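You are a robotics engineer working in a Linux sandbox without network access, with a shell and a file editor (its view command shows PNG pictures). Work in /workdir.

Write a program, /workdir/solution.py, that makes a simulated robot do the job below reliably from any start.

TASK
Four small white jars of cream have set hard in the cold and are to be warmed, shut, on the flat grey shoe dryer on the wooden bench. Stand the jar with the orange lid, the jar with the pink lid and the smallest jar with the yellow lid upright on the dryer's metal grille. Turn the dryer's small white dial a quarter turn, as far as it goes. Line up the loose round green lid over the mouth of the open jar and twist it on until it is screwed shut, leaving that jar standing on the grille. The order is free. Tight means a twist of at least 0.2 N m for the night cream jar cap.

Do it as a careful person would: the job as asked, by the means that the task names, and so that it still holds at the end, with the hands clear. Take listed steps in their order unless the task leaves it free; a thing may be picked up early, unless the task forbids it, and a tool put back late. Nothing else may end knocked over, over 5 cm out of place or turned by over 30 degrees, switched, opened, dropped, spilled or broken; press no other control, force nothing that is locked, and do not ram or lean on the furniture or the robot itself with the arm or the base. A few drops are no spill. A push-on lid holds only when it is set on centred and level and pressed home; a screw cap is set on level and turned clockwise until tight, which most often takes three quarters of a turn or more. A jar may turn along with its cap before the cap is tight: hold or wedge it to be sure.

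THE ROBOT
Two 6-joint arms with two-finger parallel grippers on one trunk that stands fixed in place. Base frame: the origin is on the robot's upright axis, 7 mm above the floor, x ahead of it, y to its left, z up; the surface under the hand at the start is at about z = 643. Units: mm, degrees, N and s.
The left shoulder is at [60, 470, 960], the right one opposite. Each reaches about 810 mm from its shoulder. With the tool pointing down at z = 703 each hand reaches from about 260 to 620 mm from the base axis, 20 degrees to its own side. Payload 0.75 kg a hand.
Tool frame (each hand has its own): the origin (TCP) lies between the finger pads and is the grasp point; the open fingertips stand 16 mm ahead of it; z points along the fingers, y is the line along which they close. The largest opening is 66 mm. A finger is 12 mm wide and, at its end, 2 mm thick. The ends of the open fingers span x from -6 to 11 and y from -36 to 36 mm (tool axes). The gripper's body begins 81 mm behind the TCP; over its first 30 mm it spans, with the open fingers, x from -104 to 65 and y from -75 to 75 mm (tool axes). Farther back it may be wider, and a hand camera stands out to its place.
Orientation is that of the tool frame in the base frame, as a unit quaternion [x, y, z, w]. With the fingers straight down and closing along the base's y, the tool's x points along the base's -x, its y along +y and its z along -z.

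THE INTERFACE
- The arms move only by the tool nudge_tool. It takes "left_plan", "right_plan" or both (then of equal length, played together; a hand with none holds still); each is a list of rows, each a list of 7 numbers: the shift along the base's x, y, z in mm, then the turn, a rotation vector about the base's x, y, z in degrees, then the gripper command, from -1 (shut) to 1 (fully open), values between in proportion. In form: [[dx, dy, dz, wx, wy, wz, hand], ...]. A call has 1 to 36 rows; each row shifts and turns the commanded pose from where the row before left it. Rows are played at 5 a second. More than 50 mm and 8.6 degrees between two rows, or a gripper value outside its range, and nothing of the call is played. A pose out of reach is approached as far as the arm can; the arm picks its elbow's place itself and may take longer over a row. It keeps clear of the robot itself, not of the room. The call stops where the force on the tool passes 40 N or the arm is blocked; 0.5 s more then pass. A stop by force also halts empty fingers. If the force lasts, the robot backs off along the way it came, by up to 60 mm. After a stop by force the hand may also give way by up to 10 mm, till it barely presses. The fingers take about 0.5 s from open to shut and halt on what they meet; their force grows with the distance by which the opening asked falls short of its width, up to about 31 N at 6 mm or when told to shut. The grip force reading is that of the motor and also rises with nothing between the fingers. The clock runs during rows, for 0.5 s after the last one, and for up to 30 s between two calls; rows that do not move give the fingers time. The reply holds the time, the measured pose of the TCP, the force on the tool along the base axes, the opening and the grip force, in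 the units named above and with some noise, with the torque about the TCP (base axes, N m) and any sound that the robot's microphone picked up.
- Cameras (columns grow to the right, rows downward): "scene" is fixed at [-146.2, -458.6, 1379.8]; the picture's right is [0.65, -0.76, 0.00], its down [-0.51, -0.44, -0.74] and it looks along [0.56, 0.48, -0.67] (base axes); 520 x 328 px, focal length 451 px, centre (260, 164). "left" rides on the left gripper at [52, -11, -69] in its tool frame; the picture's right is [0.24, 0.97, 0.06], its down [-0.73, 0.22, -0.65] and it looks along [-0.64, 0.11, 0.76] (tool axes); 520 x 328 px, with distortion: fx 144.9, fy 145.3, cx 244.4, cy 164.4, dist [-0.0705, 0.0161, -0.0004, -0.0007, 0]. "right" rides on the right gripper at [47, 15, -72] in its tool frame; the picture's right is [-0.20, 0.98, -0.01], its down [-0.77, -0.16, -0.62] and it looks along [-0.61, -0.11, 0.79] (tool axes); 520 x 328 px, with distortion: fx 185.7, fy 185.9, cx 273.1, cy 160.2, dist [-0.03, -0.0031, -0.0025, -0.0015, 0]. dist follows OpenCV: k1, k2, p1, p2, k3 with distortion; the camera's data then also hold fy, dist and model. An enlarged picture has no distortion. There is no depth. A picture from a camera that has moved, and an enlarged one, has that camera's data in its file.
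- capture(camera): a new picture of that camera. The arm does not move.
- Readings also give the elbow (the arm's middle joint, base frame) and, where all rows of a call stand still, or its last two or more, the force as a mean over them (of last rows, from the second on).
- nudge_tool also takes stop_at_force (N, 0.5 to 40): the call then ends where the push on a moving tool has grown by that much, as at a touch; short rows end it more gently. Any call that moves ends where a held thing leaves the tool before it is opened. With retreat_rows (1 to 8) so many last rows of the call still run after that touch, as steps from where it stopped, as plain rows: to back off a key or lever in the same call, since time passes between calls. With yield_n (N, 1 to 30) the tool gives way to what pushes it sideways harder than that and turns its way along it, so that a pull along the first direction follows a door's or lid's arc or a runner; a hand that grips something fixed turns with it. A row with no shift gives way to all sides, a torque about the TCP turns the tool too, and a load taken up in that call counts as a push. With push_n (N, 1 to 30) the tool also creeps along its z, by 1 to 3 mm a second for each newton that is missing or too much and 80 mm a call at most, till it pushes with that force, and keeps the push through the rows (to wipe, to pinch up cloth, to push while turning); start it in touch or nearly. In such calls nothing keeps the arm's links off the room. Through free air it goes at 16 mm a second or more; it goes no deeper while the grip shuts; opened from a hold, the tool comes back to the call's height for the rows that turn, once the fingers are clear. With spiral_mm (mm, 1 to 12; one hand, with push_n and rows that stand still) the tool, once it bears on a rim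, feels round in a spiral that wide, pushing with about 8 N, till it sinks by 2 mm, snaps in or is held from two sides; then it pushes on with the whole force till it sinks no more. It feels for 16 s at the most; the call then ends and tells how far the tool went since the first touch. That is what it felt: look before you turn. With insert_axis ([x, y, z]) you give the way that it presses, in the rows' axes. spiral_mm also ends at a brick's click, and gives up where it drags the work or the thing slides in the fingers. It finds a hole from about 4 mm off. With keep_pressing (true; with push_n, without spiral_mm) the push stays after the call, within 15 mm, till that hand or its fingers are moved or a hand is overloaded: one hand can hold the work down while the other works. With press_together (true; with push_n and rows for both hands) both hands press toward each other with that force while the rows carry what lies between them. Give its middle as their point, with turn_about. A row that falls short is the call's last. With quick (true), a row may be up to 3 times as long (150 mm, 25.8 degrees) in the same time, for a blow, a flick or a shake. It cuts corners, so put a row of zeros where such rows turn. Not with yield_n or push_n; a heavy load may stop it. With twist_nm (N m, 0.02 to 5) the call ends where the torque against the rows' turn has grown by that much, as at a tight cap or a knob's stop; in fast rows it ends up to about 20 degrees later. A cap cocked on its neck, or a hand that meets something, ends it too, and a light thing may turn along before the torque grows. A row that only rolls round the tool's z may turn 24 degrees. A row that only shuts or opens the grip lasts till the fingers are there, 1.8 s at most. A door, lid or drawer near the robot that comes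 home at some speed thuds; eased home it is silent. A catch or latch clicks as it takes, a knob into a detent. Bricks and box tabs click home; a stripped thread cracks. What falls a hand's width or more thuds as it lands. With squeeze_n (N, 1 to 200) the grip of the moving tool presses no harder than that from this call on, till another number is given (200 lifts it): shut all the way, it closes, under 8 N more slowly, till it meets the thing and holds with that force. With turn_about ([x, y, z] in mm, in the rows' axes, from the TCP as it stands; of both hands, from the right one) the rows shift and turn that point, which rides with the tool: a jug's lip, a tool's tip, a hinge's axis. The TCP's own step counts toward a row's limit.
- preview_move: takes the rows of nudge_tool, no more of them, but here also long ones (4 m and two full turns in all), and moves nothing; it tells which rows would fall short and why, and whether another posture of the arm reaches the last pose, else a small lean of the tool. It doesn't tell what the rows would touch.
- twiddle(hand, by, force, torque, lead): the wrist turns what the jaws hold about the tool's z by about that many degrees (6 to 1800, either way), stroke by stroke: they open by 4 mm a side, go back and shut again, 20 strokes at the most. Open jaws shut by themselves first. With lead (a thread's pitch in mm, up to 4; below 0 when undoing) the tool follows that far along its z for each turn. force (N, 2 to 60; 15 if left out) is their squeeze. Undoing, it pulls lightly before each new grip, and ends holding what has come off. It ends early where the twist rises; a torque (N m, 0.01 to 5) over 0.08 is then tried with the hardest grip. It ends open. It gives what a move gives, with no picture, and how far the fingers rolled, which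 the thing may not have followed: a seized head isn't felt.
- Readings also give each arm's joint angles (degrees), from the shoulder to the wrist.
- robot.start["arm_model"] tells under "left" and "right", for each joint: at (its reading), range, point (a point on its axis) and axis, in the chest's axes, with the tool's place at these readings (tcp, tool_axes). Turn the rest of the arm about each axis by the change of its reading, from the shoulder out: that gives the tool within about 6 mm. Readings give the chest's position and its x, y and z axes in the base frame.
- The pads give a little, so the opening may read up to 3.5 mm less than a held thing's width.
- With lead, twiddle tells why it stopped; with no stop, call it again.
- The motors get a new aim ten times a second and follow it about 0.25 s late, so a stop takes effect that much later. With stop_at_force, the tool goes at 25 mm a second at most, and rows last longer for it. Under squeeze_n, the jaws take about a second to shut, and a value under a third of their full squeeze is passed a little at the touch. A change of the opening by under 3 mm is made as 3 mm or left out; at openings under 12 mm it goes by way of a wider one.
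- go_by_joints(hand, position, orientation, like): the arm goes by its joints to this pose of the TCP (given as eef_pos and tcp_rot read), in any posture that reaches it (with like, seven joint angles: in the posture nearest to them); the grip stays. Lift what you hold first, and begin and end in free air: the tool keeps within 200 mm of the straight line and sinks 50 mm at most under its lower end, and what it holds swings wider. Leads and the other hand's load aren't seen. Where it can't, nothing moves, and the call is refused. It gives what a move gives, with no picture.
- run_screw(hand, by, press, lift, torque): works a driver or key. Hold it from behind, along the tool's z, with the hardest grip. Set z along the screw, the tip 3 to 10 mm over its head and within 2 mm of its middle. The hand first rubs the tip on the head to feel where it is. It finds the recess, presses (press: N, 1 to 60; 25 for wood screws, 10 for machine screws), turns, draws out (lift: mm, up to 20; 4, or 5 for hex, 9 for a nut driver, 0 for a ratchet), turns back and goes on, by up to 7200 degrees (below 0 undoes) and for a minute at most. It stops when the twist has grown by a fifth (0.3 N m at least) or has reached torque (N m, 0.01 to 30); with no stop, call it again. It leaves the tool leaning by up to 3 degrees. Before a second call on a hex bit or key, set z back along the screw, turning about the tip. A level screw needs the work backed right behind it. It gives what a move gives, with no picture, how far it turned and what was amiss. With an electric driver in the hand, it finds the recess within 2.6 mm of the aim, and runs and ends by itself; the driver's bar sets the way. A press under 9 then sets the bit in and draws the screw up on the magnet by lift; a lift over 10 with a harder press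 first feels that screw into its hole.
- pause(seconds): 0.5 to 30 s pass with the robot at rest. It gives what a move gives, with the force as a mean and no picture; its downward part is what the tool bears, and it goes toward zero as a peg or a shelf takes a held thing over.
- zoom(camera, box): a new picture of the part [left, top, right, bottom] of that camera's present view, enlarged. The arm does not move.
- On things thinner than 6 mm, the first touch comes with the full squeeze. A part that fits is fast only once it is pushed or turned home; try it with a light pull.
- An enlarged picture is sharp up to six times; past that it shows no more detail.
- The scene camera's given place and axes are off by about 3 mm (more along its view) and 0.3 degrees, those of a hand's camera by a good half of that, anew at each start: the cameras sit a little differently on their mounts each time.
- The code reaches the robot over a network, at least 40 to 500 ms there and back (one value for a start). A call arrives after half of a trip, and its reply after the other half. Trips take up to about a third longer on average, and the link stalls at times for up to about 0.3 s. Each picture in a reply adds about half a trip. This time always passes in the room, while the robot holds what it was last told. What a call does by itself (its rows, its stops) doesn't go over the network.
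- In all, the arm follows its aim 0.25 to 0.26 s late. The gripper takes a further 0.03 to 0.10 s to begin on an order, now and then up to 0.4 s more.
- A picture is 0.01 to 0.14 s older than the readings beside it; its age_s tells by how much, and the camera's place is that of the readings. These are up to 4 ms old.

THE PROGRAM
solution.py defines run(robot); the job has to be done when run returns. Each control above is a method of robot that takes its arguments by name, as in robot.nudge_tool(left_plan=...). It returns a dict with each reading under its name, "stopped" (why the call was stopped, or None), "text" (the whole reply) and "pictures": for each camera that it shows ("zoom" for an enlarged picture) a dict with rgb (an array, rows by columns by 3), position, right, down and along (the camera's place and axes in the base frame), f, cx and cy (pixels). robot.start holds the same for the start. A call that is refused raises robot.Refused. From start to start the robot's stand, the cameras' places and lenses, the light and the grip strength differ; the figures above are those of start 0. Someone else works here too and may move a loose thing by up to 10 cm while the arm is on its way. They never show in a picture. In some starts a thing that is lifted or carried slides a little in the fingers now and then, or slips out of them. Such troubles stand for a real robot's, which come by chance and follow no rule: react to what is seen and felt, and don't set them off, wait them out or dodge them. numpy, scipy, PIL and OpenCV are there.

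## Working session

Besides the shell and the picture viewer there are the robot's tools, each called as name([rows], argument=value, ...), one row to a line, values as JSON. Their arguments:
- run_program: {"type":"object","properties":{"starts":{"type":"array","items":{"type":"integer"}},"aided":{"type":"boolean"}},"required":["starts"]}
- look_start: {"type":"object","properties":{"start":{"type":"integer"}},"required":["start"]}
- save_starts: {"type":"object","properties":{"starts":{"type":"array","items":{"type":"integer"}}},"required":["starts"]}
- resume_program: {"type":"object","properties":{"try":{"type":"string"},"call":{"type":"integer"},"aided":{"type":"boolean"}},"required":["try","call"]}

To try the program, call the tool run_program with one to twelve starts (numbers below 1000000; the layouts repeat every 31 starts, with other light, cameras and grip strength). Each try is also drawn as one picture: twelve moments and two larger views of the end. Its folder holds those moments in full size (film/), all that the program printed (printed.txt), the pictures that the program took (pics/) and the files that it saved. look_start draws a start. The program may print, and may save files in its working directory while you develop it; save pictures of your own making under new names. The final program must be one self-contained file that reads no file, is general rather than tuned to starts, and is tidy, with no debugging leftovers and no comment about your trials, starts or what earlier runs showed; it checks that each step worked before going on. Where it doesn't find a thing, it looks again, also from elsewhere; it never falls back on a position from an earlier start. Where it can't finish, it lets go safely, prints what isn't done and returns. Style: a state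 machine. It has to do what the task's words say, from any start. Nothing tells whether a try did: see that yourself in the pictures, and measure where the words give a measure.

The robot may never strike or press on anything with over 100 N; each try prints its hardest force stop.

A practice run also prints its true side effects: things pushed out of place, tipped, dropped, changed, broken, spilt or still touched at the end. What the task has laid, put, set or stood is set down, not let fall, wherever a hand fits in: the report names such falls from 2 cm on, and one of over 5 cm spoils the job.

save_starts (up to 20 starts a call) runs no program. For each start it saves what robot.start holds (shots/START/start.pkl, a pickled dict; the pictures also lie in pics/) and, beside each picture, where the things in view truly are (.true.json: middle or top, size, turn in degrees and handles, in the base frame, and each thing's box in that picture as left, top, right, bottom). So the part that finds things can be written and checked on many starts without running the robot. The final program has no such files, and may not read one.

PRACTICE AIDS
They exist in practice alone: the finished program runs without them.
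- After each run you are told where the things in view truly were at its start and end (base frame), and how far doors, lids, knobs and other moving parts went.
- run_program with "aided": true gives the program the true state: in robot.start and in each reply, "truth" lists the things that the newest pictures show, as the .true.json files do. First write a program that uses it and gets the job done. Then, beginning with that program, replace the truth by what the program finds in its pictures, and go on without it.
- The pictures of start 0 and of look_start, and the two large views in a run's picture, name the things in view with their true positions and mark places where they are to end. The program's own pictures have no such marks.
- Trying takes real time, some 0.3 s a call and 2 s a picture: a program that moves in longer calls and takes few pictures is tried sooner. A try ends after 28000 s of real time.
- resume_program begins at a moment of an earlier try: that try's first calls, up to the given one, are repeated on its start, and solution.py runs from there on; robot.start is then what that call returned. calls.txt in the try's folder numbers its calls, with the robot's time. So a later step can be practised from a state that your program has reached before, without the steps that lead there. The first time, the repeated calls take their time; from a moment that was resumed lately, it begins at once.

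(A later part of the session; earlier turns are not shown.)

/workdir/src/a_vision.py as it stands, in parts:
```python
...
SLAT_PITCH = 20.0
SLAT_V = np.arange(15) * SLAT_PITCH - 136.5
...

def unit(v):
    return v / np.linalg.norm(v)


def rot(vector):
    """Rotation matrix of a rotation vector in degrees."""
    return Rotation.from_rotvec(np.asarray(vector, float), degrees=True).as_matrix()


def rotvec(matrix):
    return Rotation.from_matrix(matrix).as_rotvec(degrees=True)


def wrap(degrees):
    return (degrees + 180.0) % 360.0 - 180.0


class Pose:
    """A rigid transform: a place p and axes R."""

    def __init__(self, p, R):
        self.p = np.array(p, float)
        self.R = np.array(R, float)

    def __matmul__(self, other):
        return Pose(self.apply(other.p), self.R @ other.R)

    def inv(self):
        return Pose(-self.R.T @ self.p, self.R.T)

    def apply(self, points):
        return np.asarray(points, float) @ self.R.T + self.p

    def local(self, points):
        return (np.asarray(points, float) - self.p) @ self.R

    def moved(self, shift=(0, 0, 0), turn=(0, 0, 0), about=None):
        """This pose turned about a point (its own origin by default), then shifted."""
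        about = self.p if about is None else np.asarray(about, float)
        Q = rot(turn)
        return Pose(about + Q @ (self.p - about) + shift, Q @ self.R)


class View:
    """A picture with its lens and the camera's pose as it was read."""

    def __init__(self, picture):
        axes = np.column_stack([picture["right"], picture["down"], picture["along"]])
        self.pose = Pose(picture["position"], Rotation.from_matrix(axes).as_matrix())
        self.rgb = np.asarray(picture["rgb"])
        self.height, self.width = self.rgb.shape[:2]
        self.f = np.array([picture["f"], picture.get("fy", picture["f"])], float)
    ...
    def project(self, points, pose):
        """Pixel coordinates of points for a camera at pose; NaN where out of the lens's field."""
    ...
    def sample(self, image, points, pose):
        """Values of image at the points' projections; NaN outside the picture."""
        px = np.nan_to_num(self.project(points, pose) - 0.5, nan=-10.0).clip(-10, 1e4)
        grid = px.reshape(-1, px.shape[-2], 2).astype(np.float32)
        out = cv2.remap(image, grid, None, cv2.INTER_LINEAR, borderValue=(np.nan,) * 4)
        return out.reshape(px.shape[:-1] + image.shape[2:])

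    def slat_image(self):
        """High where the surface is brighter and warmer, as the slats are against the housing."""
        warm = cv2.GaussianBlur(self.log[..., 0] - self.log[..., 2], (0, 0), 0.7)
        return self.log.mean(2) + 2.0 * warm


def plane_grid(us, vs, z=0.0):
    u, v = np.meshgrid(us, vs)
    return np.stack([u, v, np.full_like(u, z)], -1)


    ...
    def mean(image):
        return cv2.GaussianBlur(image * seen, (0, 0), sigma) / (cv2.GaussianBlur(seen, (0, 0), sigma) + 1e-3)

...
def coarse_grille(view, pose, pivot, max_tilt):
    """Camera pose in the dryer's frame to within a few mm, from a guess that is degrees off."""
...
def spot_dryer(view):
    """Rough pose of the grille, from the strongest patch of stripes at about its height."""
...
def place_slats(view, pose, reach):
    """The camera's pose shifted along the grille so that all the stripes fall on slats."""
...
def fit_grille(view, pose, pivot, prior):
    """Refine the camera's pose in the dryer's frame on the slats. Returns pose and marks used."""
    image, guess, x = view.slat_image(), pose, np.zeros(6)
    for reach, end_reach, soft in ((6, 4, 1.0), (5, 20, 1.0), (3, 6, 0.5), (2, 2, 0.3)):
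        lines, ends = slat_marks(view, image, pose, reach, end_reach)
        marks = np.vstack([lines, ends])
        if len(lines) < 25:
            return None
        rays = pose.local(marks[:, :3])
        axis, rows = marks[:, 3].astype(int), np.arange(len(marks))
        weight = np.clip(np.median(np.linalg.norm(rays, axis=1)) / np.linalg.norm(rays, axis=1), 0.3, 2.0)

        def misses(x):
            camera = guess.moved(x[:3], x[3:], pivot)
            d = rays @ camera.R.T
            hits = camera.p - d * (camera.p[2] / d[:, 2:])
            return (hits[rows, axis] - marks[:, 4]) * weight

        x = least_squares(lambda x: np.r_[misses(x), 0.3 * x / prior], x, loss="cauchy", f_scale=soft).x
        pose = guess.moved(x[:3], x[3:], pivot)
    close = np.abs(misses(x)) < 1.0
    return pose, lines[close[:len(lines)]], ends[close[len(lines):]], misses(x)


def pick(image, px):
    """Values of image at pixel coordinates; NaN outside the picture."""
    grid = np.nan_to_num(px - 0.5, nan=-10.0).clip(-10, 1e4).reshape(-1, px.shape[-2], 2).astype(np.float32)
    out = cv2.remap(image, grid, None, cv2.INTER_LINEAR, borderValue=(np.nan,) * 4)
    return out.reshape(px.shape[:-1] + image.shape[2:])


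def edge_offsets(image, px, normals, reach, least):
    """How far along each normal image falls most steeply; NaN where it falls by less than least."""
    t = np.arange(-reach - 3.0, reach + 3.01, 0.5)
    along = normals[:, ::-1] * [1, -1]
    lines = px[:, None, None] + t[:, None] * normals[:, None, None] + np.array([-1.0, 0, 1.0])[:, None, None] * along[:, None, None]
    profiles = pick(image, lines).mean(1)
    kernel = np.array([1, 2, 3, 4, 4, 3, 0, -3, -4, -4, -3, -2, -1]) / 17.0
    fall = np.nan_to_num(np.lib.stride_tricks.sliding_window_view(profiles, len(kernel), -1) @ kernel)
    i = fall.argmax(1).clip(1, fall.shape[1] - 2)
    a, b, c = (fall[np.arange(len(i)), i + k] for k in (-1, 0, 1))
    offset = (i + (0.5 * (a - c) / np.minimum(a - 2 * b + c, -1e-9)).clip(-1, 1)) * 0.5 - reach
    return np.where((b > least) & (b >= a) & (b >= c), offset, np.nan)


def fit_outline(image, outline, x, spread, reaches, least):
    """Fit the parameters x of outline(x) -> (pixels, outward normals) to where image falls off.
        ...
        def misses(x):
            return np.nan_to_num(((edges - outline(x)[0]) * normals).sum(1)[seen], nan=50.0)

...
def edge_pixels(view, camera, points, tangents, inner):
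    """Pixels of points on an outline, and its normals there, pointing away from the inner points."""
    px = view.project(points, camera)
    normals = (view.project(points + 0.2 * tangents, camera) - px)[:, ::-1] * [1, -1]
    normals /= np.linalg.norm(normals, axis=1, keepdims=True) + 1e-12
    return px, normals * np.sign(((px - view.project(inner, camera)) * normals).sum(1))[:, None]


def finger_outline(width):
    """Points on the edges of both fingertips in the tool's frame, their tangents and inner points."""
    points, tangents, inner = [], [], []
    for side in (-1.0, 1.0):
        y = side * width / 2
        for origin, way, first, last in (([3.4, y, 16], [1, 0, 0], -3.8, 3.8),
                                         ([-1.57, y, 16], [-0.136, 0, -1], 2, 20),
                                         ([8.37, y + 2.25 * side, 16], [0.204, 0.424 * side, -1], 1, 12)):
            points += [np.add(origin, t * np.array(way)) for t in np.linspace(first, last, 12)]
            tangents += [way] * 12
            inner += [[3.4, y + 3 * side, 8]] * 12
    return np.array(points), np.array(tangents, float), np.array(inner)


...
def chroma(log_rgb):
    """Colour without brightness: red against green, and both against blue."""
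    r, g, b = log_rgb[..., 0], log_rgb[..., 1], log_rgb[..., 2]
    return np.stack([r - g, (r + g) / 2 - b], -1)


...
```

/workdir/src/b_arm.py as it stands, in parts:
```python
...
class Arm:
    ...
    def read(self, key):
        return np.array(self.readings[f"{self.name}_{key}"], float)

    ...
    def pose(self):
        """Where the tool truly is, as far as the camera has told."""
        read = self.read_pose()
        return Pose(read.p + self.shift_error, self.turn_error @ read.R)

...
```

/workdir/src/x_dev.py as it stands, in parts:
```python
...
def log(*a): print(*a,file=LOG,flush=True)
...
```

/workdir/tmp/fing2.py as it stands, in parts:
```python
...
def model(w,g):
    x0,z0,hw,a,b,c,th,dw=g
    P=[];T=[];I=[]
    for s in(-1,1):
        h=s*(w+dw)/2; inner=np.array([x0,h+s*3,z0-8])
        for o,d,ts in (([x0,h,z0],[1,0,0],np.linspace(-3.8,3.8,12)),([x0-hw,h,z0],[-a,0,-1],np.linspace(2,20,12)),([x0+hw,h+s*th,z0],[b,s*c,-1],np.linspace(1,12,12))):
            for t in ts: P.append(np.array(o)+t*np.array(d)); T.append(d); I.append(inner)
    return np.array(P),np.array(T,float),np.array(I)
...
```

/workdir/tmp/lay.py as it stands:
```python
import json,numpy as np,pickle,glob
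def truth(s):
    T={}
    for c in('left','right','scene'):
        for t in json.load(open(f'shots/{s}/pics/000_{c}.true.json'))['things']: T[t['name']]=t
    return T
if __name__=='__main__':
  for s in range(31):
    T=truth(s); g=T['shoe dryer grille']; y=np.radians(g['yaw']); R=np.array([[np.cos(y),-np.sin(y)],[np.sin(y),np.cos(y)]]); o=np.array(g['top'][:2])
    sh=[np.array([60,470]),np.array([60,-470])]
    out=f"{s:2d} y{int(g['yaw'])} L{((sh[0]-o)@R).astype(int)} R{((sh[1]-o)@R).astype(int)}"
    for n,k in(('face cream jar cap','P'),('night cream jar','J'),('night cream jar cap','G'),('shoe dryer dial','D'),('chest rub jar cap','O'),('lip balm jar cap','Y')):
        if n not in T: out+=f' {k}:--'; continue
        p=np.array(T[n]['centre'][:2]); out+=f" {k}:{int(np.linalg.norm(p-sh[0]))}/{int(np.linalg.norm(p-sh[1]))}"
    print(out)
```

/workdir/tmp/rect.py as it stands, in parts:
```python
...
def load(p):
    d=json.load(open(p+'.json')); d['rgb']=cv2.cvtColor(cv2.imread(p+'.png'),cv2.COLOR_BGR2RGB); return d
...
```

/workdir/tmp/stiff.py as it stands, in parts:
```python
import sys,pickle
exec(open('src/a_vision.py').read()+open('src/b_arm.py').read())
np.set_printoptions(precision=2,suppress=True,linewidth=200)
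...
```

View /workdir/tmp/g.png

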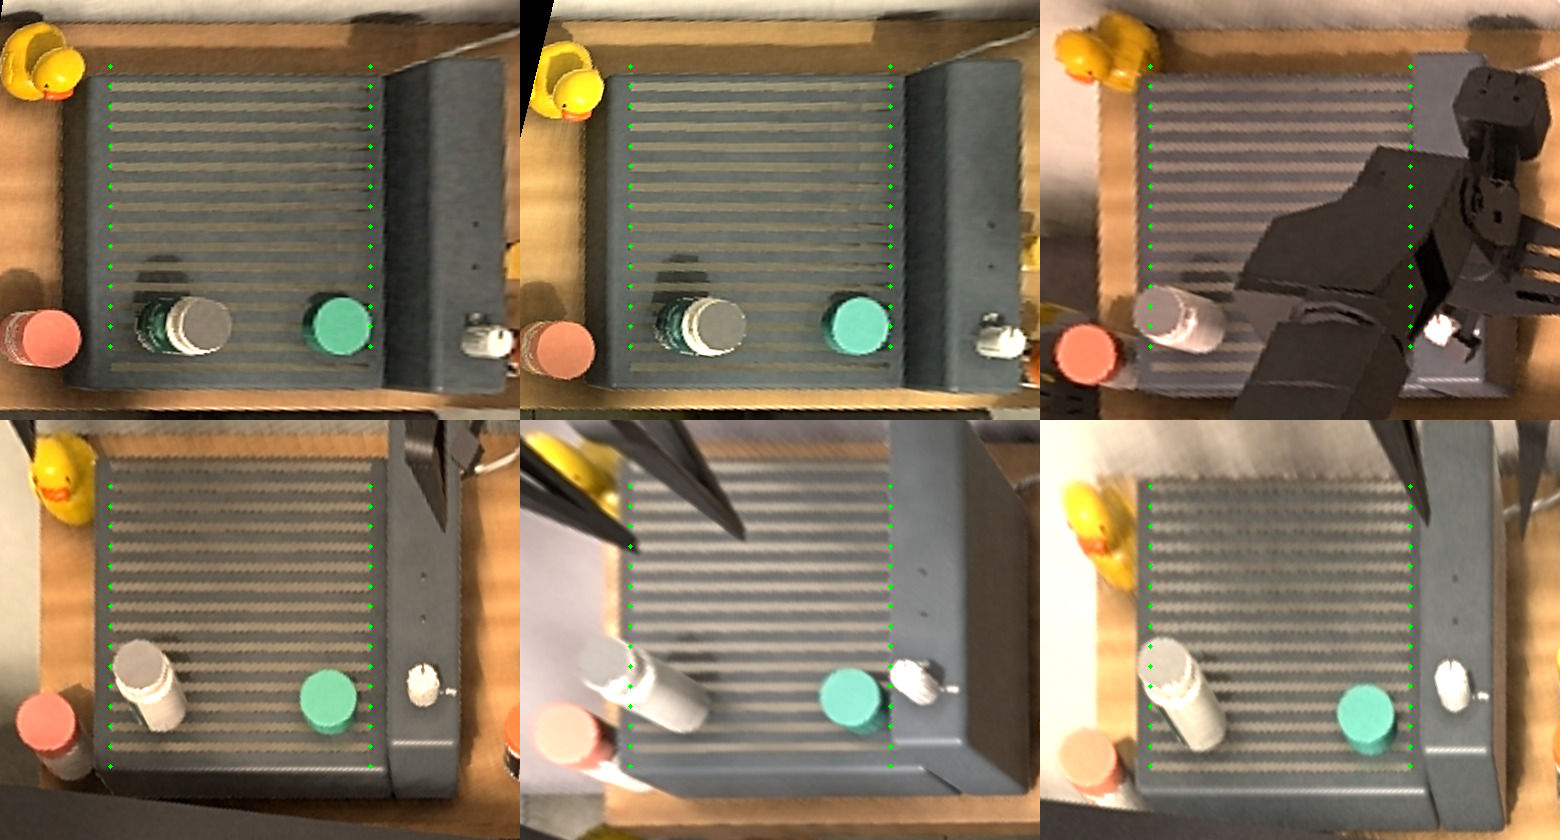

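```bash
cd /workdir && python3 - <<'EOF'
s=open('src/a_vision.py').read()
s=s.replace('''    close = np.abs(misses(x)) < 1.0
    return pose, lines[close[:len(lines)]], ends[close[len(lines):]], misses(x)
''','''    close = np.abs(misses(x)) < 1.0
    return pose, close[:len(lines)].sum(), close[len(lines):].sum()


def miscount(view, pose):
    """By how many slats the stripes in the picture lie beyond those of the model."""
    us = np.r_[np.arange(-120.0, 121.0, 4.0), -140.0, -138.0, -136.0, 136.0, 138.0, 140.0]
    vs = SLAT_V[0] + SLAT_PITCH * np.arange(-2.5, 17.0, 0.5)
    image = view.slat_image()
    flat = np.mean([view.sample(image, plane_grid(us, vs + dv), pose) for dv in (-2.0, 0.0, 2.0)], 0)
    rise = flat[1::2] - np.maximum(flat[:-1:2], flat[2::2])
    share = np.clip(rise / np.nanpercentile(rise[3:-3, :-6], 50).clip(0.03), 0, 1)
    inside = np.nan_to_num(share[:, :-6], nan=0.5).mean(1)
    beyond = np.nan_to_num(share[:, -6:]).mean(1)
    score = np.convolve(inside - beyond, np.ones(len(SLAT_V)), "valid") - 0.1 * np.abs(np.arange(-2, 3))
    return int(score.argmax()) - 2


def search_grille(view, pose, pivot, prior, max_tilt, reach):
    """Like fit_grille, from a guess that may be degrees and centimetres off."""
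    fit = fit_grille(view, place_slats(view, coarse_grille(view, pose, pivot, max_tilt), reach), pivot, prior)
    if fit is None:
        return None
    return fit_grille(view, fit[0].moved([0, -SLAT_PITCH * miscount(view, fit[0]), 0]), pivot, prior)
''')
open('src/a_vision.py','w').write(s)
EOF
cat > tmp/t1.py <<'EOF'
import pickle,sys,cv2,numpy as np,time
sys.path.insert(0,'src'); sys.path.insert(0,'tmp')
from a_vision import *
from lay import truth
np.set_printoptions(precision=0,suppress=True,linewidth=170)
for s in range(40):
    S=pickle.load(open(f'shots/{s}/start.pkl','rb')); T=truth(s); g=T['shoe dryer grille']; D=Pose(g['top'],rot([0,0,g['yaw']]))
    v=View(S['pictures']['scene']); t0=time.time()
    D0=spot_dryer(v)
    r=search_grille(v,D0.inv()@v.pose,np.zeros(3),np.array([30,30,30,.1,.1,10]),0,90.)
    c=r[0]; L=D.local(np.array(T['night cream jar cap']['centre'])+[0,0,6])
    im=chroma(v.log)[...,0]; G=plane_grid(np.arange(-50,51.),np.arange(-50,51.),0)+L-[0,0,4]
    m=np.nan_to_num(v.sample(im,G,c))<-0.25
    E=D.inv()@v.pose@c.inv()
    print(s,E.p,r[1],r[2],G[m].mean(0)[:2]-L[:2],end=' | ' if s%3<2 else '\n')
EOF
python3 tmp/t1.py | sed 's/array//; s/\. / /g; s/  */ /g'
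```

```text
0 [ 1 -1 1.] 293 26 [ 0 -3.] | 1 [ 4 -5 13.] 288 23 [ 0 -4.] | 2 [ 3 -2 6.] 289 25 [-1 -2.]
3 [-14 -1 -7.] 242 16 [12 -0.] | 4 [-16 -7 0.] 309 12 [14 -0.] | 5 [ 1 6 -1.] 319 19 [ 2 -2.]
6 [-6 -1 0.] 298 16 [-2 -2.] | 7 [-2 0 7.] 307 14 [-1 -1.] | 8 [ 2 -5 0.] 302 17 [-0 -0.]
9 [ 1 -6 2.] 308 16 [2 1.] | 10 [-1 -4 1.] 285 14 [ 0 -1.] | 11 [-2 -0 0.] 315 25 [1 0.]
12 [-5 -1 3.] 314 20 [5 2.] | 13 [ 1 -8 -6.] 280 18 [-1 -1.] | 14 [-1 -0 7.] 290 25 [-1 -3.]
15 [-7 16 -8.] 283 17 [ 8 -4.] | 16 [-4 0 1.] 312 24 [ 1 -2.] | 17 [-7 -3 2.] 285 17 [ 6 -1.]
18 [-9 1 -4.] 266 17 [11 -3.] | 19 [-5 -4 1.] 289 10 [13 -2.] | 20 [-1 1 4.] 300 15 [-2 -1.]
21 [ 3 -24 -1.] 295 24 [-1 18.] | 22 [3 7 0.] 315 19 [-0 -0.] | 23 [-3 2 7.] 297 24 [-2 -1.]
24 [-8 -1 0.] 261 17 [ 7 -3.] | 25 [4 4 7.] 172 13 [nan nan] | 26 [-3 -2 2.] 288 9 [ 3 -3.]
27 [-2 1 -1.] 313 27 [-0 2.] | 28 [-7 11 3.] 262 19 [ 6 -2.] | 29 [ -6 -17 -1.] 175 11 [ 8 18.]
30 [-14 4 -2.] 272 11 [12 -3.] | 31 [-14 2 0.] 266 12 [18 -1.] | 32 [ 3 4 -2.] 262 24 [ 5 -3.]
33 [-1 5 1.] 302 15 [ 0 -0.] | 34 [-1 2 1.] 291 28 [ 1 -0.] | 35 [-2 10 -5.] 291 10 [ 2 -2.]
36 [ 1 -4 3.] 297 25 [ 1 -4.] | 37 [-2 2 -3.] 269 11 [-0 -3.] | 38 [-5 -1 1.] 312 14 [ 2 -1.]
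39 [-5 3 -2.] 301 17 [ 0 -1.] | /workdir/tmp/t1.py:15: RuntimeWarning: Mean of empty slice.
  print(s,E.p,r[1],r[2],G[m].mean(0)[:2]-L[:2],end=' | ' if s%3<2 else '\n')
numpy/_core/_methods.py:136: RuntimeWarning: invalid value encountered in divide
  ret = um.true_divide(
```

```bash
cd /workdir && cat > tmp/t3.py <<'EOF'
import pickle,sys,cv2,numpy as np,time
sys.path.insert(0,'src'); sys.path.insert(0,'tmp')
from a_vision import *
from lay import truth
np.set_printoptions(precision=0,suppress=True,linewidth=170)
ims=[]
for s in (6,16,4,12,15,5):
    S=pickle.load(open(f'shots/{s}/start.pkl','rb')); v=View(S['pictures']['scene'])
    G=plane_grid(np.arange(-200,400,2.5),np.arange(800,-800,-2.5),833)
    im=np.nan_to_num(v.sample(v.rgb.astype('f4'),G,v.pose)); im=(255*(im/255)**.6).clip(0,255).astype('u1').copy()
    for x in(0,100,200): cv2.line(im,(int((x+200)/2.5),0),(int((x+200)/2.5),640),(0,255,0))
    for y in(-600,600): cv2.line(im,(0,int((800-y)/2.5)),(240,int((800-y)/2.5)),(0,255,0))
    ims.append(im)
cv2.imwrite('tmp/g.png',np.hstack(ims)[...,::-1])
A={}
for s in range(40):
    T=truth(s); g=T['shoe dryer grille']; D=Pose(g['top'],rot([0,0,g['yaw']]))
    for n,t in T.items():
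        if 'centre' in t: A.setdefault(n,[]).append(np.r_[D.local(t['centre']),t.get('size',[0,0,0]),wrap(t.get('yaw',g['yaw'])-g['yaw'])])
for n,a in A.items():
    if 'cap' not in n: print(n,len(a),np.min(a,0),np.max(a,0))
EOF
python3 tmp/t3.py | sed 's/\. / /g; s/  */ /g'
```

```text
chest rub jar 40 [ 286 -140 -25 48 46 51 -110.] [ 316 -113 -24 48 46 51 -71.]
lip balm jar 39 [ 287 -28 -36 36 34 29 -109.] [315 -1 -35 36 34 29 -71.]
face cream jar 40 [-199 -127 -26 56 53 49 -107.] [-189 -101 -25 56 53 49 -74.]
shoe dryer dial 40 [ 184 -112 49 0 0 0 0.] [ 186 -108 50 0 0 0 0.]
night cream jar 40 [-81 -96 27 54 51 54 -90.] [-79 -94 28 54 51 54 -90.]
shoe polisher switch 26 [469 -96 40 0 0 0 0.] [471 -88 40 0 0 0 0.]
shoe dryer plug 24 [278 220 150 36 40 43 0.] [282 226 150 36 40 43 0.]
shoe polisher 26 [569 -20 50 280 180 200 0.] [571 -10 50 280 180 200 0.]
shoe dryer cord 23 [262 196 6 0 0 0 0.] [266 201 7 0 0 0 0.]
shoe dryer 38 [ 34 -1 -5 370 320 90 0.] [ 36 1 -5 370 320 90 0.]
rubber duck 16 [-195 113 -13 86 68 75 -115.] [-184 188 -12 86 68 75 -50.]
polisher brush 4 [644 -21 85 0 0 0 0.] [645 -12 85 0 0 0 0.]
```

View /workdir/tmp/g.png

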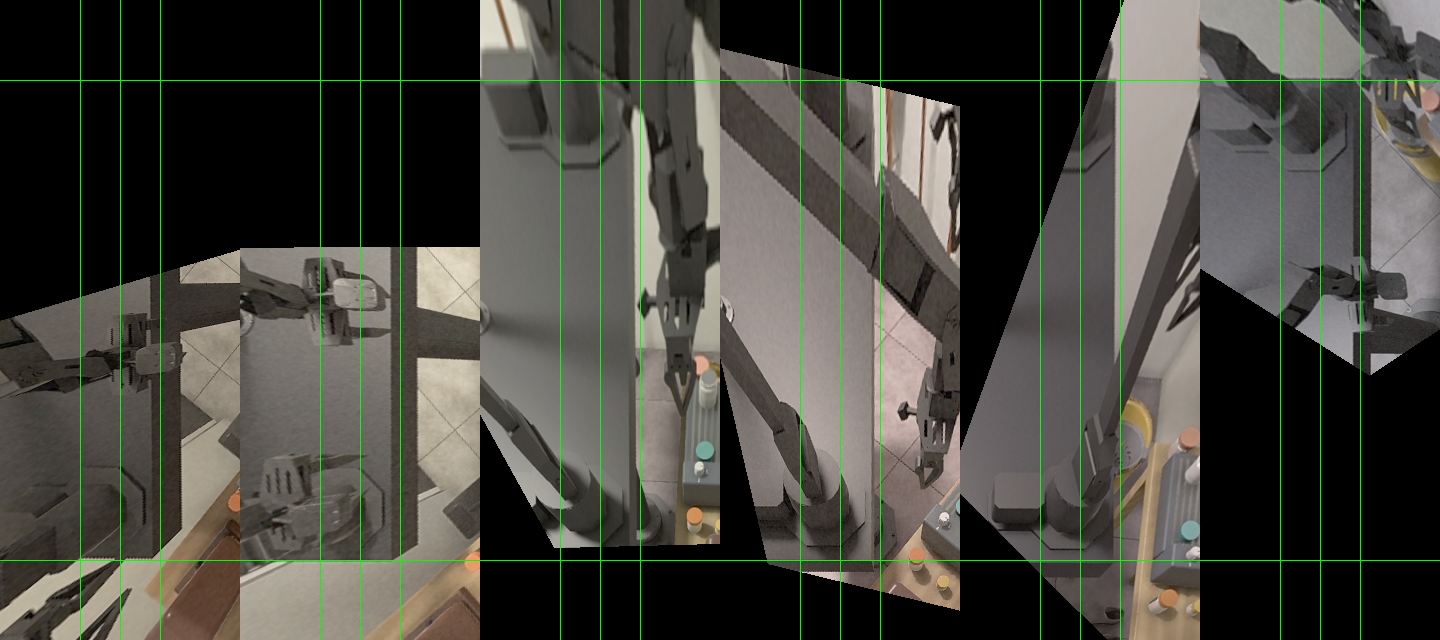

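```bash
cd /workdir && cat > src/b_arm.py <<'EOF'


# ---------------------------------------------------------------------------------- arms


class Setback(Exception):
    """A step did not go as planned."""


class Chain:
    """Forward and inverse kinematics of one arm, in the base frame."""

    def __init__(self, model, chest):
        self.used = [i for i, axis in enumerate(model["axis"]) if np.linalg.norm(axis) > 0.5]
        self.at = np.array(model["at"], float)[self.used]
        self.limits = np.array(model["range"], float)[self.used]
        self.points = chest.apply(np.array(model["point"])[self.used])
        self.axes = np.array([unit(chest.R @ model["axis"][i]) for i in self.used])
        axes = Rotation.from_matrix(np.array(model["tool_axes"]).T).as_matrix()
        self.tool = chest @ Pose(model["tcp"], axes)
        self.shoulder = self.points[1]
        self.wrist = self.tool.local(self.points[4])

    def links(self, q):
        """A point on each joint's axis, the axes, and the tool's pose."""
        R, p = np.eye(3), np.zeros(3)
        points, axes = np.empty((6, 3)), np.empty((6, 3))
        for i, turn in enumerate(rot(self.axes * (q - self.at)[:, None])):
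            points[i], axes[i] = R @ self.points[i] + p, R @ self.axes[i]
            R = R @ turn
            p = points[i] - R @ self.points[i]
        return points, axes, Pose(p, R) @ self.tool

    def forward(self, q):
        """The tool's pose and the Jacobian (mm and degrees for each degree)."""
        points, axes, tool = self.links(q)
        return tool, np.vstack([np.radians(np.cross(axes, tool.p - points)).T, axes.T])

    def inverse(self, target, q):
        """Joint angles near q that give the target, or None where there are none."""
        scale = np.array([1.0, 1.0, 1.0, 4.0, 4.0, 4.0])
        for _ in range(40):
            tool, J = self.forward(q)
            miss = np.r_[target.p - tool.p, rotvec(target.R @ tool.R.T)] * scale
            if np.abs(miss).max() < 0.02:
                return q
            J = J * scale[:, None]
            step = np.linalg.solve(J.T @ J + 0.01 * np.eye(6), J.T @ miss)
            q = q + step * min(1.0, 25.0 / np.abs(step).max())
        return None

    def posture(self, target, margin):
        """The elbow-up joint angles for the target, if they keep that margin to their limits."""
        q = self.at.copy()
        q[0] += self.axes[0, 2] * wrap(heading(target.p - self.shoulder) - heading(self.tool.p - self.shoulder))
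        tool = self.forward(q)[0]
        roll = rotvec((rot(swing(tool.R[:, 2], target.R[:, 2])) @ tool.R).T @ target.R)[2]
        q[5] += roll * (self.axes[5] @ self.tool.R[:, 2])
        q = self.inverse(target, q)
        if q is None:
            return None
        q = wrap(q)
        within = (q > self.limits[:, 0] + margin).all() and (q < self.limits[:, 1] - margin).all()
        return q if within and q[4] > 4 * margin and abs(q[3]) < 75 else None


class Arm:
    """One arm: its readings, its true pose, and moves that allow for its soft joints."""

    def __init__(self, robot, name, readings):
        self.robot, self.name, self.readings = robot, name, readings
        chest = Pose(readings["chest position"], np.array(readings["chest axes"]).T)
        self.chain = Chain(readings["arm_model"][name], chest)
        read = self.read_pose()
        self.aim = read.moved(turn=swing(read.R[:, 2], -UP))
        self.lag, self.sag = np.zeros(6), np.zeros(6)
        self.opening = FULL_OPENING
        self.shift_error, self.turn_error = np.zeros(3), np.eye(3)
        self.lens = View(readings["pictures"][name])
        self.mount = read.inv() @ self.lens.pose
        self.cast = None

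    def read(self, key):
        return np.array(self.readings[f"{self.name}_{key}"], float)

    def read_pose(self):
        return Pose(self.read("eef_pos"), Rotation.from_quat(self.read("tcp_rot")).as_matrix())

    def joints(self):
        measured = self.read("joint angles")[self.chain.used]
        fitted = self.chain.inverse(self.read_pose(), measured)
        return measured if fitted is None else fitted

    def twist(self):
        """The torque with which the tool turns something clockwise."""
        return float(-self.read("moment") @ self.read_pose().R[:, 2])

    def pose(self):
        """Where the tool truly is, as far as the camera has told."""
        return self.as_true(self.read_pose())

    def camera(self):
        return self.pose() @ self.mount

    def as_true(self, read):
        return Pose(read.p + self.shift_error, self.turn_error @ read.R)

    def as_read(self, pose):
        return Pose(pose.p - self.shift_error, self.turn_error.T @ pose.R)

    def correct(self, pose):
        read = self.read_pose()
        self.shift_error, self.turn_error = pose.p - read.p, pose.R @ read.R.T

    def azimuth(self, point):
        return heading(point - self.chain.shoulder)

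    def stretch(self, pose):
        """How far the wrist is from the shoulder at a true pose."""
        return np.linalg.norm(self.as_read(pose).apply(self.chain.wrist) - self.chain.shoulder)

    def posture(self, pose, margin=3.0):
        return self.chain.posture(self.as_read(pose), margin)

    def play(self, rows, **options):
        """Play rows of shift and turn with the present opening. Returns why they stopped, or None."""
        grip = 2 * self.opening / FULL_OPENING - 1
        for i in range(0, len(rows), 36):
            plan = [[float(x) for x in row] + [grip] for row in rows[i:i + 36]]
            reply = self.robot.nudge_tool(**{f"{self.name}_plan": plan}, **options)
            self.readings.update(reply)
            if reply["stopped"]:
                self.aim, self.lag = self.read_pose(), np.zeros(6)
                return reply["stopped"]
            for row in plan:
                self.aim = self.aim.moved(row[:3], row[3:6])
        return None

    def set_opening(self, opening, **options):
        """Move the fingers; returns the opening that they come to."""
        self.opening = opening
        self.play([np.zeros(6)] * 6, **options)
        return float(self.read("width"))

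    def brace(self):
        """Note how far the aim lies off the joints while the tool is in free air."""
        q = self.joints()
        aimed = self.chain.inverse(self.aim, q)
        self.sag = np.zeros(6) if aimed is None else aimed - q - self.lag

    def aim_through(self, start, postures, step, **options):
        """Move the aim from one set of joint angles through the others."""
        rows, command = [], self.chain.forward(start)[0]
        for q in postures:
            pose = self.chain.forward(q)[0]
            row = np.r_[pose.p - command.p, rotvec(pose.R @ command.R.T)]
            parts = int(max(np.linalg.norm(row[:3]) / step, np.linalg.norm(row[3:]) / 8.5)) + 1
            rows += [row / parts] * parts
            command = pose
        return self.play(rows, **options)

    def follow(self, postures, **options):
        """Pass through postures in free air, taking up the joints' play wherever they reverse."""
        self.brace()
        anchor = self.joints()
        start, aims = anchor + self.sag + self.lag, []
        for q in postures:
            moving = np.abs(q - anchor) > 0.08
            self.lag = np.where(moving, np.sign(q - anchor) * JOINT_PLAY, self.lag)
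            anchor = np.where(moving, q, anchor)
            aims.append(q + self.sag + self.lag)
        return self.aim_through(start, aims, 49.0, **options)

    def line(self, poses):
        """The postures for a row of true poses, each near the one before."""
        postures = [self.joints()]
        for pose in poses:
            postures.append(self.chain.inverse(self.as_read(pose), postures[-1]))
            if postures[-1] is None:
                raise Setback("a pose is out of reach")
        return postures[1:]

    def glide(self, target, step=25.0, turn_step=8.0):
        """Go along a straight line to a true pose."""
        start = self.pose()
        shift, turn = target.p - start.p, rotvec(target.R @ start.R.T)
        count = int(max(np.linalg.norm(shift) / step, np.linalg.norm(turn) / turn_step)) + 1
        stopped = self.follow(self.line([start.moved(shift * k / count, turn * k / count) for k in range(1, count + 1)]))
        if stopped:
            raise Setback(stopped)

    def arc(self, first, last, step=30.0):
        """Postures between two others, and the tool's true poses at them."""
        a, b = self.chain.forward(first)[0], self.chain.forward(last)[0]
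        count = int(max(np.linalg.norm(a.p - b.p) / step, np.abs(last - first).max() / 7.0)) + 1
        postures = np.linspace(first, last, count + 1)
        return postures, [self.as_true(self.chain.forward(q)[0]) for q in postures]

    def sweep(self, goal):
        """Go by the joints to a posture, in legs short enough for the sag not to add up."""
        postures, poses = self.arc(self.joints(), goal)
        legs = int(np.linalg.norm(poses[-1].p - poses[0].p) / 150.0) + 1
        for leg in np.array_split(postures[1:], legs):
            stopped = self.follow(leg)
            if stopped:
                raise Setback(stopped)

    def settle(self, target, within=1.0, tries=7):
        """Take up what is left of the way to a true pose."""
        for _ in range(tries):
            now = self.pose()
            miss = now.p - target.p
            if max(np.linalg.norm(miss[:2]), abs(miss[2]), np.linalg.norm(rotvec(now.R @ target.R.T))) < within:
                break
            self.glide(target, step=6.0)
        if np.linalg.norm(self.pose().p - target.p) > within + 4.0:
            raise Setback("the hand does not get to its place")

    def bear(self, poses, force, **options):
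        """Pass through true poses while pressing down with about that many newtons. Needs brace first."""
        start, aims = self.chain.inverse(self.aim, self.joints()), []
        if start is None:
            raise Setback("the press is out of reach")
        for q in self.line(poses):
            torque = -force * np.degrees(self.chain.forward(q)[1][2]) / 1000
            self.lag = np.sign(torque) * JOINT_PLAY * (JOINT_GIVE > 0)
            aims.append(q + self.sag + self.lag + torque * JOINT_GIVE)
        return self.aim_through(start, aims, 4.0, **options)

    def capture(self):
        return View(self.robot.capture(camera=self.name)["pictures"][self.name])

    def zoom(self, points):
        return zoom_on(self.robot, self.name, self.lens.project(points, self.camera()), self.lens)


def zoom_on(robot, name, px, lens):
    """An enlarged view of the part of a camera's picture round these pixels; None if they are out of it."""
    px = px[np.isfinite(px).all(1)]
    if len(px) == 0:
        return None
    size = [lens.width, lens.height]
    low, high = np.clip(px.min(0) - 4, 0, size).astype(int), np.clip(px.max(0) + 4, 0, size).astype(int)
    if (high - low).min() < 16:
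        return None
    return View(robot.zoom(camera=name, box=[int(x) for x in (*low, *high)])["pictures"]["zoom"])


# ----------------------------------------------------------------------------- clearance


def box_points(low, high, step=14.0):
    """Points all over the faces of a box."""
    spans = [np.linspace(a, b, int((b - a) / step) + 2) for a, b in zip(low, high)]
    points = np.stack(np.meshgrid(*spans), -1).reshape(-1, 3)
    return points[((points == low) | (points == high)).any(1)]


def hand_points():
    """Points on the open hand, in the tool's frame."""
    z = np.arange(FINGERTIP[2], -75.0, -7.0)
    edges = [np.interp(-z, [-16, 30, 47, 75], values) for values in FINGER_EDGES]
    fingers = [np.column_stack([x, side * y, z]) for x in edges[:2] for y in edges[2:] for side in (-1, 1)]
    return np.vstack(fingers + [box_points(low, high, 20.0) for low, high in HAND_BOXES])


def can_points(top, axis, radius, height):
    """Points round the side of a round thing."""
    rim = radius * circle(axis, 12)
    return np.vstack([top - axis * depth + rim for depth in np.linspace(0, height, 4)])


def box_gap(points, low, high):
    outside = np.maximum(low - points, points - np.array(high))
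    return np.linalg.norm(outside.clip(0), axis=-1) + outside.max(-1).clip(None, 0)


def can_gap(points, top, radius):
    outside = np.stack([np.linalg.norm((points - top)[..., :2], axis=-1) - radius, points[..., 2] - top[2]], -1)
    return np.linalg.norm(outside.clip(0), axis=-1) + outside.max(-1).clip(None, 0)


def clearances(poses, shape, dryer, cans):
    """For each pose of the hand, the least gap between its shape and the room."""
    points = np.array([pose.apply(shape) for pose in poses], np.float32)
    local = dryer.local(points).astype(np.float32)
    gaps = [box_gap(points, *PLATFORM)] + [box_gap(local, *box) for box in FIXTURES]
    gaps += [can_gap(points, top, radius) for top, radius in cans]
    return np.min([gap.min(1) for gap in gaps], 0)
EOF
python3 - <<'EOF'
s=open('/workdir/src/a_vision.py').read()
head='''"""Warm four jars of cream on a shoe dryer.

The program screws the green lid on the open jar, stands the other three jars on the grille and
turns the dial. The slats of the grille tell both hands where they truly are; the things are found
by their colours and outlines. Lengths are in mm and angles in degrees. The dryer's frame has its
origin on the middle of the grille, u (x) along the slats toward the console and v (y) to the back.
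"""
import math
from collections import Counter, namedtuple
from enum import Enum, auto

import cv2
import numpy as np
from scipy.optimize import least_squares
from scipy.spatial.transform import Rotation

UP = np.array([0.0, 0.0, 1.0])
DOWN = np.diag([-1.0, 1.0, -1.0])

# The dryer and what surrounds it, in the dryer's frame.
GRILLE_HEIGHT = 700.0
SLAT_PITCH = 20.0
SLAT_V = np.arange(15) * SLAT_PITCH - 136.5
SLAT_HALF_WIDTH = 4.5
SLAT_HALF_LENGTH = 130.0
BENCH = -50.0
DIAL_TOP = np.array([185.0, -110.0, 58.0])
DIAL_RADIUS = 16.0
FIXTURES = [
    ((-150, -160, BENCH), (220, 160, 0)),  # housing
    ((150, -160, BENCH), (220, 160, 40)),  # console
    ((-900, -900, -900), (900, 900, BENCH)),  # bench
    ((425, -900, BENCH), (900, 900, 160)),  # the bench's far end, where other things stand
    ((-900, 195, BENCH), (900, 900, 900)),  # wall, plug and cord
]

# The things. A colour is a chroma against the grille's grey, with its spread along and across its hue.
Thing = namedtuple("Thing", "name radius height colour spread")
PINK = Thing("the jar with the pink lid", 28.95, 52.8, (0.43, 0.36), (0.17, 0.08))
ORANGE = Thing("the jar with the orange lid", 24.95, 54.8, (0.56, 0.86), (0.27, 0.11))
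YELLOW = Thing("the jar with the yellow lid", 18.95, 32.8, (0.2, 0.8), (0.22, 0.08))
LID = Thing("the green lid", 27.95, 12.5, (-0.49, -0.21), (0.2, 0.12))
OPEN_JAR = Thing("the open jar", 27.0, 54.0, (0.02, 0.01), (0.08, 0.08))
SHUT_JAR = LID._replace(name="the jar with the green lid", height=58.3)

# The robot: its platform in the base frame, its hand in the tool's frame, and its soft joints.
PLATFORM = (-300, -605, 775), (185, 605, 840)
FULL_OPENING = 66.0
FINGERTIP = np.array([3.4, 0.0, 16.0])
FINGER_EDGES = (-2, -21, -28, -20), (9, 23, 29, 20), (33, 38, 40, 40), (35.5, 55, 61, 61)
HAND_BOXES = [
    ((-20, -76, -99), (24, 76, -74)),  # rail
    ((24, -27, -93), (66, 27, -69)),  # camera
    ((-114, -23, -140), (-38, 23, -97)),  # bracket
    ((-42, -42, -200), (42, 42, -120)),  # wrist
]
JOINT_PLAY = np.array([0.06, 0.92, 0.22, 0.04, 0.06, 0.08])
JOINT_GIVE = np.array([0.0, 0.22, 0.25, 0.0, 0.0, 0.0])


# ------------------------------------------------------------------------------ geometry


'''
a=s.index("def unit(v)")
s=head+s[a:]
s=s.replace('''class Pose:''','''def heading(v):
    return math.degrees(math.atan2(v[1], v[0]))


def swing(a, b):
    """The rotation vector that takes direction a to direction b."""
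    axis = np.cross(a, b)
    size = np.linalg.norm(axis)
    return axis / max(size, 1e-9) * math.degrees(math.atan2(size, a @ b))


def circle(axis, count):
    """Unit vectors evenly spaced round an axis."""
    first = unit(np.cross(axis, [1.0, 0.3, 0.1]))
    angles = np.arange(count) * 2 * np.pi / count
    return np.outer(np.cos(angles), first) + np.outer(np.sin(angles), np.cross(axis, first))


def cube(middle, half):
    return middle + half * np.stack(np.meshgrid(*[[-1.0, 0.0, 1.0]] * 3), -1).reshape(-1, 3)


class Pose:''',1)
a=s.index("def finger_outline")
s=s[:a]+'''def fit_shape(view, camera, image, shape, shifts, spread, least):
    """Fit shape(x) -> (points, tangents, inner points) to where image falls off outward.

    The first three parameters shift the shape; the fit starts from the best of the given shifts.
    Returns the parameters and, for each point of the outline, whether an edge was found on it.
    """
    x = np.zeros(len(spread))
    points, tangents, inner = shape(x)
    mm = view.f[0] / max(camera.local(points)[:, 2].mean(), 30.0)
    smooth = cv2.GaussianBlur(image, (0, 0), max(0.7 * mm, 0.5))
    normals = edge_pixels(view, camera, points, tangents, inner)[1] * max(1.2 * mm, 1.0)
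    px = view.project(points + shifts[:, None], camera)
    falls = pick(smooth, px - normals) - pick(smooth, px + normals)
    x[:3] = shifts[np.nan_to_num(np.tanh(falls / (2 * least))).mean(1).argmax()]
    reaches = [math.ceil(max(reach * mm, 2.0)) for reach in (2.5, 1.4, 0.7, 0.3)]
    x, misses = fit_outline(image, lambda x: edge_pixels(view, camera, *shape(x)), x, np.array(spread), reaches, least)
    return x, np.abs(misses) < max(1.2, 0.3 * mm)


def lattice(*spans):
    """All combinations of the given values, one in each row."""
    return np.stack(np.meshgrid(*spans), -1).reshape(-1, len(spans)).astype(float)


def finger_outline(width):
    """Points on the edges of both fingertips in the tool's frame, their tangents and inner points."""
    points, tangents, inner = [], [], []
    for side in (-1.0, 1.0):
        y = side * width / 2
        for origin, way, first, last in (([3.4, y, 16], [1, 0, 0], -3.8, 3.8),
                                         ([-1.57, y, 16], [-0.136, 0, -1], 2, 20),
                                         ([8.37, y + 2.25 * side, 16], [0.204, 0.424 * side, -1], 1, 12)):
            points += [np.add(origin, t * np.array(way)) for t in np.linspace(first, last, 12)]
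            tangents += [way] * 12
            inner += [[3.4, y + 3 * side, 8]] * 12
    return np.array(points), np.array(tangents, float), np.array(inner)


def fit_mount(view, mount, width):
    """The camera's true pose on the hand, from where it sees the fingertips; None if unsure."""
    points, tangents, inner = finger_outline(width)
    span = np.arange(-8.0, 8.1)
    shift, found = fit_shape(view, mount, -view.log.mean(2), lambda x: (points + x, tangents, inner + x),
                             lattice(span, span, span[::2]), [10.0] * 3, 0.12)
    found = found.reshape(6, -1).mean(1)
    return mount.moved(-shift) if found.mean() > 0.7 and min(found[0], found[3]) > 0.4 else None


def round_outline(eye, top, axis, profile, count=72):
    """Outline, seen from eye, of a round thing whose profile is a list of (radius, depth below its top)."""
    outward = circle(axis, count)
    radius, depth = np.array(profile, float).T
    widest = ((radius - (outward @ (eye - top))[:, None]) / ((eye - top) @ axis + depth)).argmax(1)
    middles = top - np.outer(depth[widest], axis)
    return middles + outward * radius[widest, None], np.cross(axis, outward), middles


def lid_profile(radius):
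    return [(radius - 1.0, 0.0), (radius - 0.3, 0.3), (radius, 1.0), (radius, LID.height)]


def chroma(view):
    """Colour without brightness: red against green, and both against blue."""
    r, g, b = np.moveaxis(view.log, -1, 0)
    return cv2.GaussianBlur(np.stack([r - g, (r + g) / 2 - b], -1), (0, 0), 0.8)


def colour_cast(view, camera):
    """The chroma of the grille's grey, for a camera placed in the dryer's frame."""
    span = np.arange(-120.0, 121.0, 5.0)
    return np.nanmedian(view.sample(chroma(view), plane_grid(span, span), camera).reshape(-1, 2), 0)


def colour_match(colours, thing):
    """From 0 to 1: how well chromas fit the thing's."""
    along = unit(np.array(thing.colour))
    off = (colours - thing.colour) @ np.array([along, along[::-1] * [1, -1]]).T / thing.spread
    return np.nan_to_num(np.exp(-0.5 * (off ** 2).sum(-1)))


def spot_lid(view, camera, cast, thing, tops):
    """Of the places for the top of the thing's lid, the likeliest and its score from 0 to 1."""
    colours = chroma(view) - cast.astype(np.float32)
    match = colour_match(view.sample(colours, tops[:, None], camera)[:, 0], thing)
    tops = tops[np.argsort(-match)[:3000]]
    around = circle(UP, 20)
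    disc = np.vstack([around * 0.8, around[::2] * 0.45]) * thing.radius
    inside = view.sample(colours, tops[:, None] + disc, camera)
    own = np.median(np.nan_to_num(inside), 1)
    near_side = (camera.p - tops) @ around.T > 0
    rim = tops[:, None] + around * (thing.radius + 5) - (near_side * LID.height)[..., None] * UP

    def alike(values, unseen):
        distance = np.linalg.norm(values - own[:, None], axis=-1) / (0.06 + 0.14 * np.linalg.norm(own, axis=-1))[:, None]
        return np.nan_to_num(np.exp(-0.5 * distance ** 2), nan=unseen).mean(1)

    score = np.sqrt(colour_match(own, thing)) * (alike(inside, 0.0) - alike(view.sample(colours, rim, camera), 0.5))
    return tops[score.argmax()], score.max()


def fit_lid(view, camera, thing, top, axis, reach, tilt):
    """Top and axis of a lid that is within reach (mm) and tilt (degrees) of the guess; None if it isn't."""
    colours = chroma(view)
    own = np.median(np.nan_to_num(view.sample(colours, top + 0.4 * thing.radius * circle(axis, 16), camera)), 0)
    image = -np.tanh(np.linalg.norm(colours - own, axis=-1) / np.clip(0.6 * np.linalg.norm(own), 0.3, 0.5))
    sideways = circle(axis, 4)[:2]
    sight = unit(top - camera.p)
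    span = np.arange(-reach, reach + 0.1, 1.5)
    shifts = lattice(span, span, span[::3]) @ np.vstack([circle(sight, 4)[:2], sight])

    def shape(x):
        return round_outline(camera.p, top + x[:3], rot(x[3:] @ sideways) @ axis, lid_profile(thing.radius))

    x, found = fit_shape(view, camera, image, shape, shifts, [10.0] * 3 + [tilt] * 2, 0.15)
    return (top + x[:3], rot(x[3:] @ sideways) @ axis, found.mean()) if found.mean() > 0.5 else None
'''
open('/workdir/src/a_vision.py','w').write(s)
EOF
cat > tmp/t4.py <<'EOF'
import pickle,sys,cv2,numpy as np,time
sys.path.insert(0,'src'); sys.path.insert(0,'tmp')
from a_vision import *
from lay import truth
np.set_printoptions(precision=0,suppress=True,linewidth=170)
N={PINK:'face cream jar cap',ORANGE:'chest rub jar cap',YELLOW:'lip balm jar cap',LID:'night cream jar cap'}
for s in range(40):
    S=pickle.load(open(f'shots/{s}/start.pkl','rb')); T=truth(s); g=T['shoe dryer grille']; D=Pose(g['top'],rot([0,0,g['yaw']]))
    v=View(S['pictures']['scene']); c=D.inv()@v.pose; cast=colour_cast(v,c); out=f'{s:2d}'
    for th,n in N.items():
        P=lattice(np.arange(-280,421,3.),np.arange(-220,201,3.),[0])
        on=(P[:,0]>-150)&(P[:,0]<220)&(np.abs(P[:,1])<160)
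        P[:,2]=np.where(on,0,BENCH)+th.height
        p,sc=spot_lid(v,c,cast,th,P)
        e=np.linalg.norm((p-D.local(T[n]['centre']))[:2]) if n in T else -1
        out+=f' {sc:.2f}/{e:3.0f}'
    print(out,end=' | ' if s%4<3 else '\n')
EOF
time python3 tmp/t4.py
```

```text
Traceback (most recent call last):
  File "/workdir/tmp/t4.py", line 14, in <module>
    p,sc=spot_lid(v,c,cast,th,P)
         ~~~~~~~~^^^^^^^^^^^^^^^
  File "/workdir/src/a_vision.py", line 476, in spot_lid
    match = colour_match(view.sample(colours, tops[:, None], camera)[:, 0], thing)
                         ~~~~~~~~~~~^^^^^^^^^^^^^^^^^^^^^^^^^^^^^^^^
  File "/workdir/src/a_vision.py", line 160, in sample
    out = cv2.remap(image, grid, None, cv2.INTER_LINEAR, borderValue=(np.nan,) * 4)
cv2.error: OpenCV(4.12.0) /io/opencv/modules/imgproc/src/imgwarp.cpp:1713: error: (-215:Assertion failed) dst.cols < SHRT_MAX && dst.rows < SHRT_MAX && src.cols < SHRT_MAX && src.rows < SHRT_MAX in function 'remap'


real	0m0.655s
user	0m0.531s
sys	0m0.135s
```

```bash
cd /workdir && python3 - <<'EOF'
s=open('src/a_vision.py').read()
a=s.index("def pick(image, px)"); b=s.index("def edge_offsets")
s=s[:a]+s[b:]
a=s.index("        px = np.nan_to_num(self.project(points, pose) - 0.5"); b=s.index("    def slat_image")
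s=s[:a]+"        return pick(image, self.project(points, pose))\n\n"+s[b:]
s=s.replace('''class View:''','''def pick(image, px):
    """Values of image at pixel coordinates; NaN outside the picture."""
    flat = np.nan_to_num(px - 0.5, nan=-10.0).clip(-10, 1e4).reshape(-1, 2).astype(np.float32)
    grid = np.pad(flat, ((0, -len(flat) % 256), (0, 0))).reshape(-1, 256, 2)
    out = cv2.remap(image, grid, None, cv2.INTER_LINEAR, borderValue=(np.nan,) * 4)
    return out.reshape(grid.size // 2, -1)[:len(flat)].reshape(px.shape[:-1] + image.shape[2:])


class View:''')
open('src/a_vision.py','w').write(s)
EOF
time python3 tmp/t4.py
```

```text
 0 0.79/  3 0.86/  3 0.68/  5 0.96/  5 |  1 0.91/  4 0.94/  8 0.86/ 10 0.98/  7 |  2 0.83/  1 0.84/  1 0.78/  7 0.95/  2 |  3 0.83/  9 0.57/  7 0.75/  8 0.85/  7
 4 0.80/  9 0.89/  8 0.86/  6 0.96/  5 |  5 0.88/ 61 0.86/  5 0.71/  7 0.95/  5 |  6 0.61/  6 0.59/  4 0.54/  6 0.88/  8 |  7 0.53/  4 0.81/  3 0.71/  4 0.93/  3
 8 0.73/ -1 0.79/  6 0.69/  9 0.94/  7 |  9 0.69/  9 0.85/  7 0.63/  5 0.94/  7 | 10 0.74/  7 0.87/  4 0.72/  5 0.93/  5 | 11 0.69/  3 0.64/ -1 0.49/ -1 0.92/  1
12 0.87/  5 0.78/  5 0.79/  5 0.98/  4 | 13 0.71/ 11 0.89/ 21 0.75/ 20 0.94/ 15 | 14 0.70/  2 0.66/  6 0.73/ 11 0.96/  4 | 15 0.78/  8 0.78/  7 0.69/ 10 0.92/  6
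16 0.70/ -1 0.68/ -1 0.70/ -1 0.90/  1 | 17 0.87/ 52 0.89/  6 0.84/  7 0.94/  5 | 18 0.77/ 75 0.45/  4 0.62/  3 0.95/  3 | 19 0.79/  8 0.56/  7 0.58/ -1 0.93/  8
20 0.58/492 0.36/  4 0.37/ -1 0.82/  2 | 21 0.92/ 59 0.93/  4 0.89/  6 0.98/  7 | 22 0.59/  8 0.45/ 12 0.49/ 14 0.88/  8 | 23 0.62/  2 0.71/  7 0.71/  5 0.95/  4
24 0.82/  6 0.91/  3 0.85/  4 0.97/  4 | 25 0.73/  7 0.69/  7 0.41/ 14 0.16/280 | 26 0.86/  7 0.65/  5 0.77/  2 0.93/  3 | 27 0.59/  2 0.77/  3 0.79/  4 0.87/  3
28 0.63/ 15 0.93/  9 0.84/ 11 0.96/ 11 | 29 0.91/  2 0.94/  2 0.87/  3 0.92/  1 | 30 0.85/  4 0.70/  4 0.62/  1 0.97/  2 | 31 0.87/  8 0.89/  1 0.77/  3 0.97/  5
32 0.77/ 50 0.82/  6 0.63/  7 0.67/  8 | 33 0.71/  7 0.65/  7 0.66/  7 0.92/  7 | 34 0.71/  2 0.84/  2 0.74/  5 0.94/  3 | 35 0.72/ 13 0.89/  6 0.89/  4 0.96/  7
36 0.69/ 55 0.48/  4 0.44/ -1 0.83/  6 | 37 0.70/  1 0.75/  1 0.52/  6 0.88/  5 | 38 0.86/  4 0.96/  4 0.81/  2 0.95/  3 | 39 0.65/  4 0.60/  9 0.55/  9 0.93/  7
real	0m4.533s
user	0m3.993s
sys	0m0.621s
```

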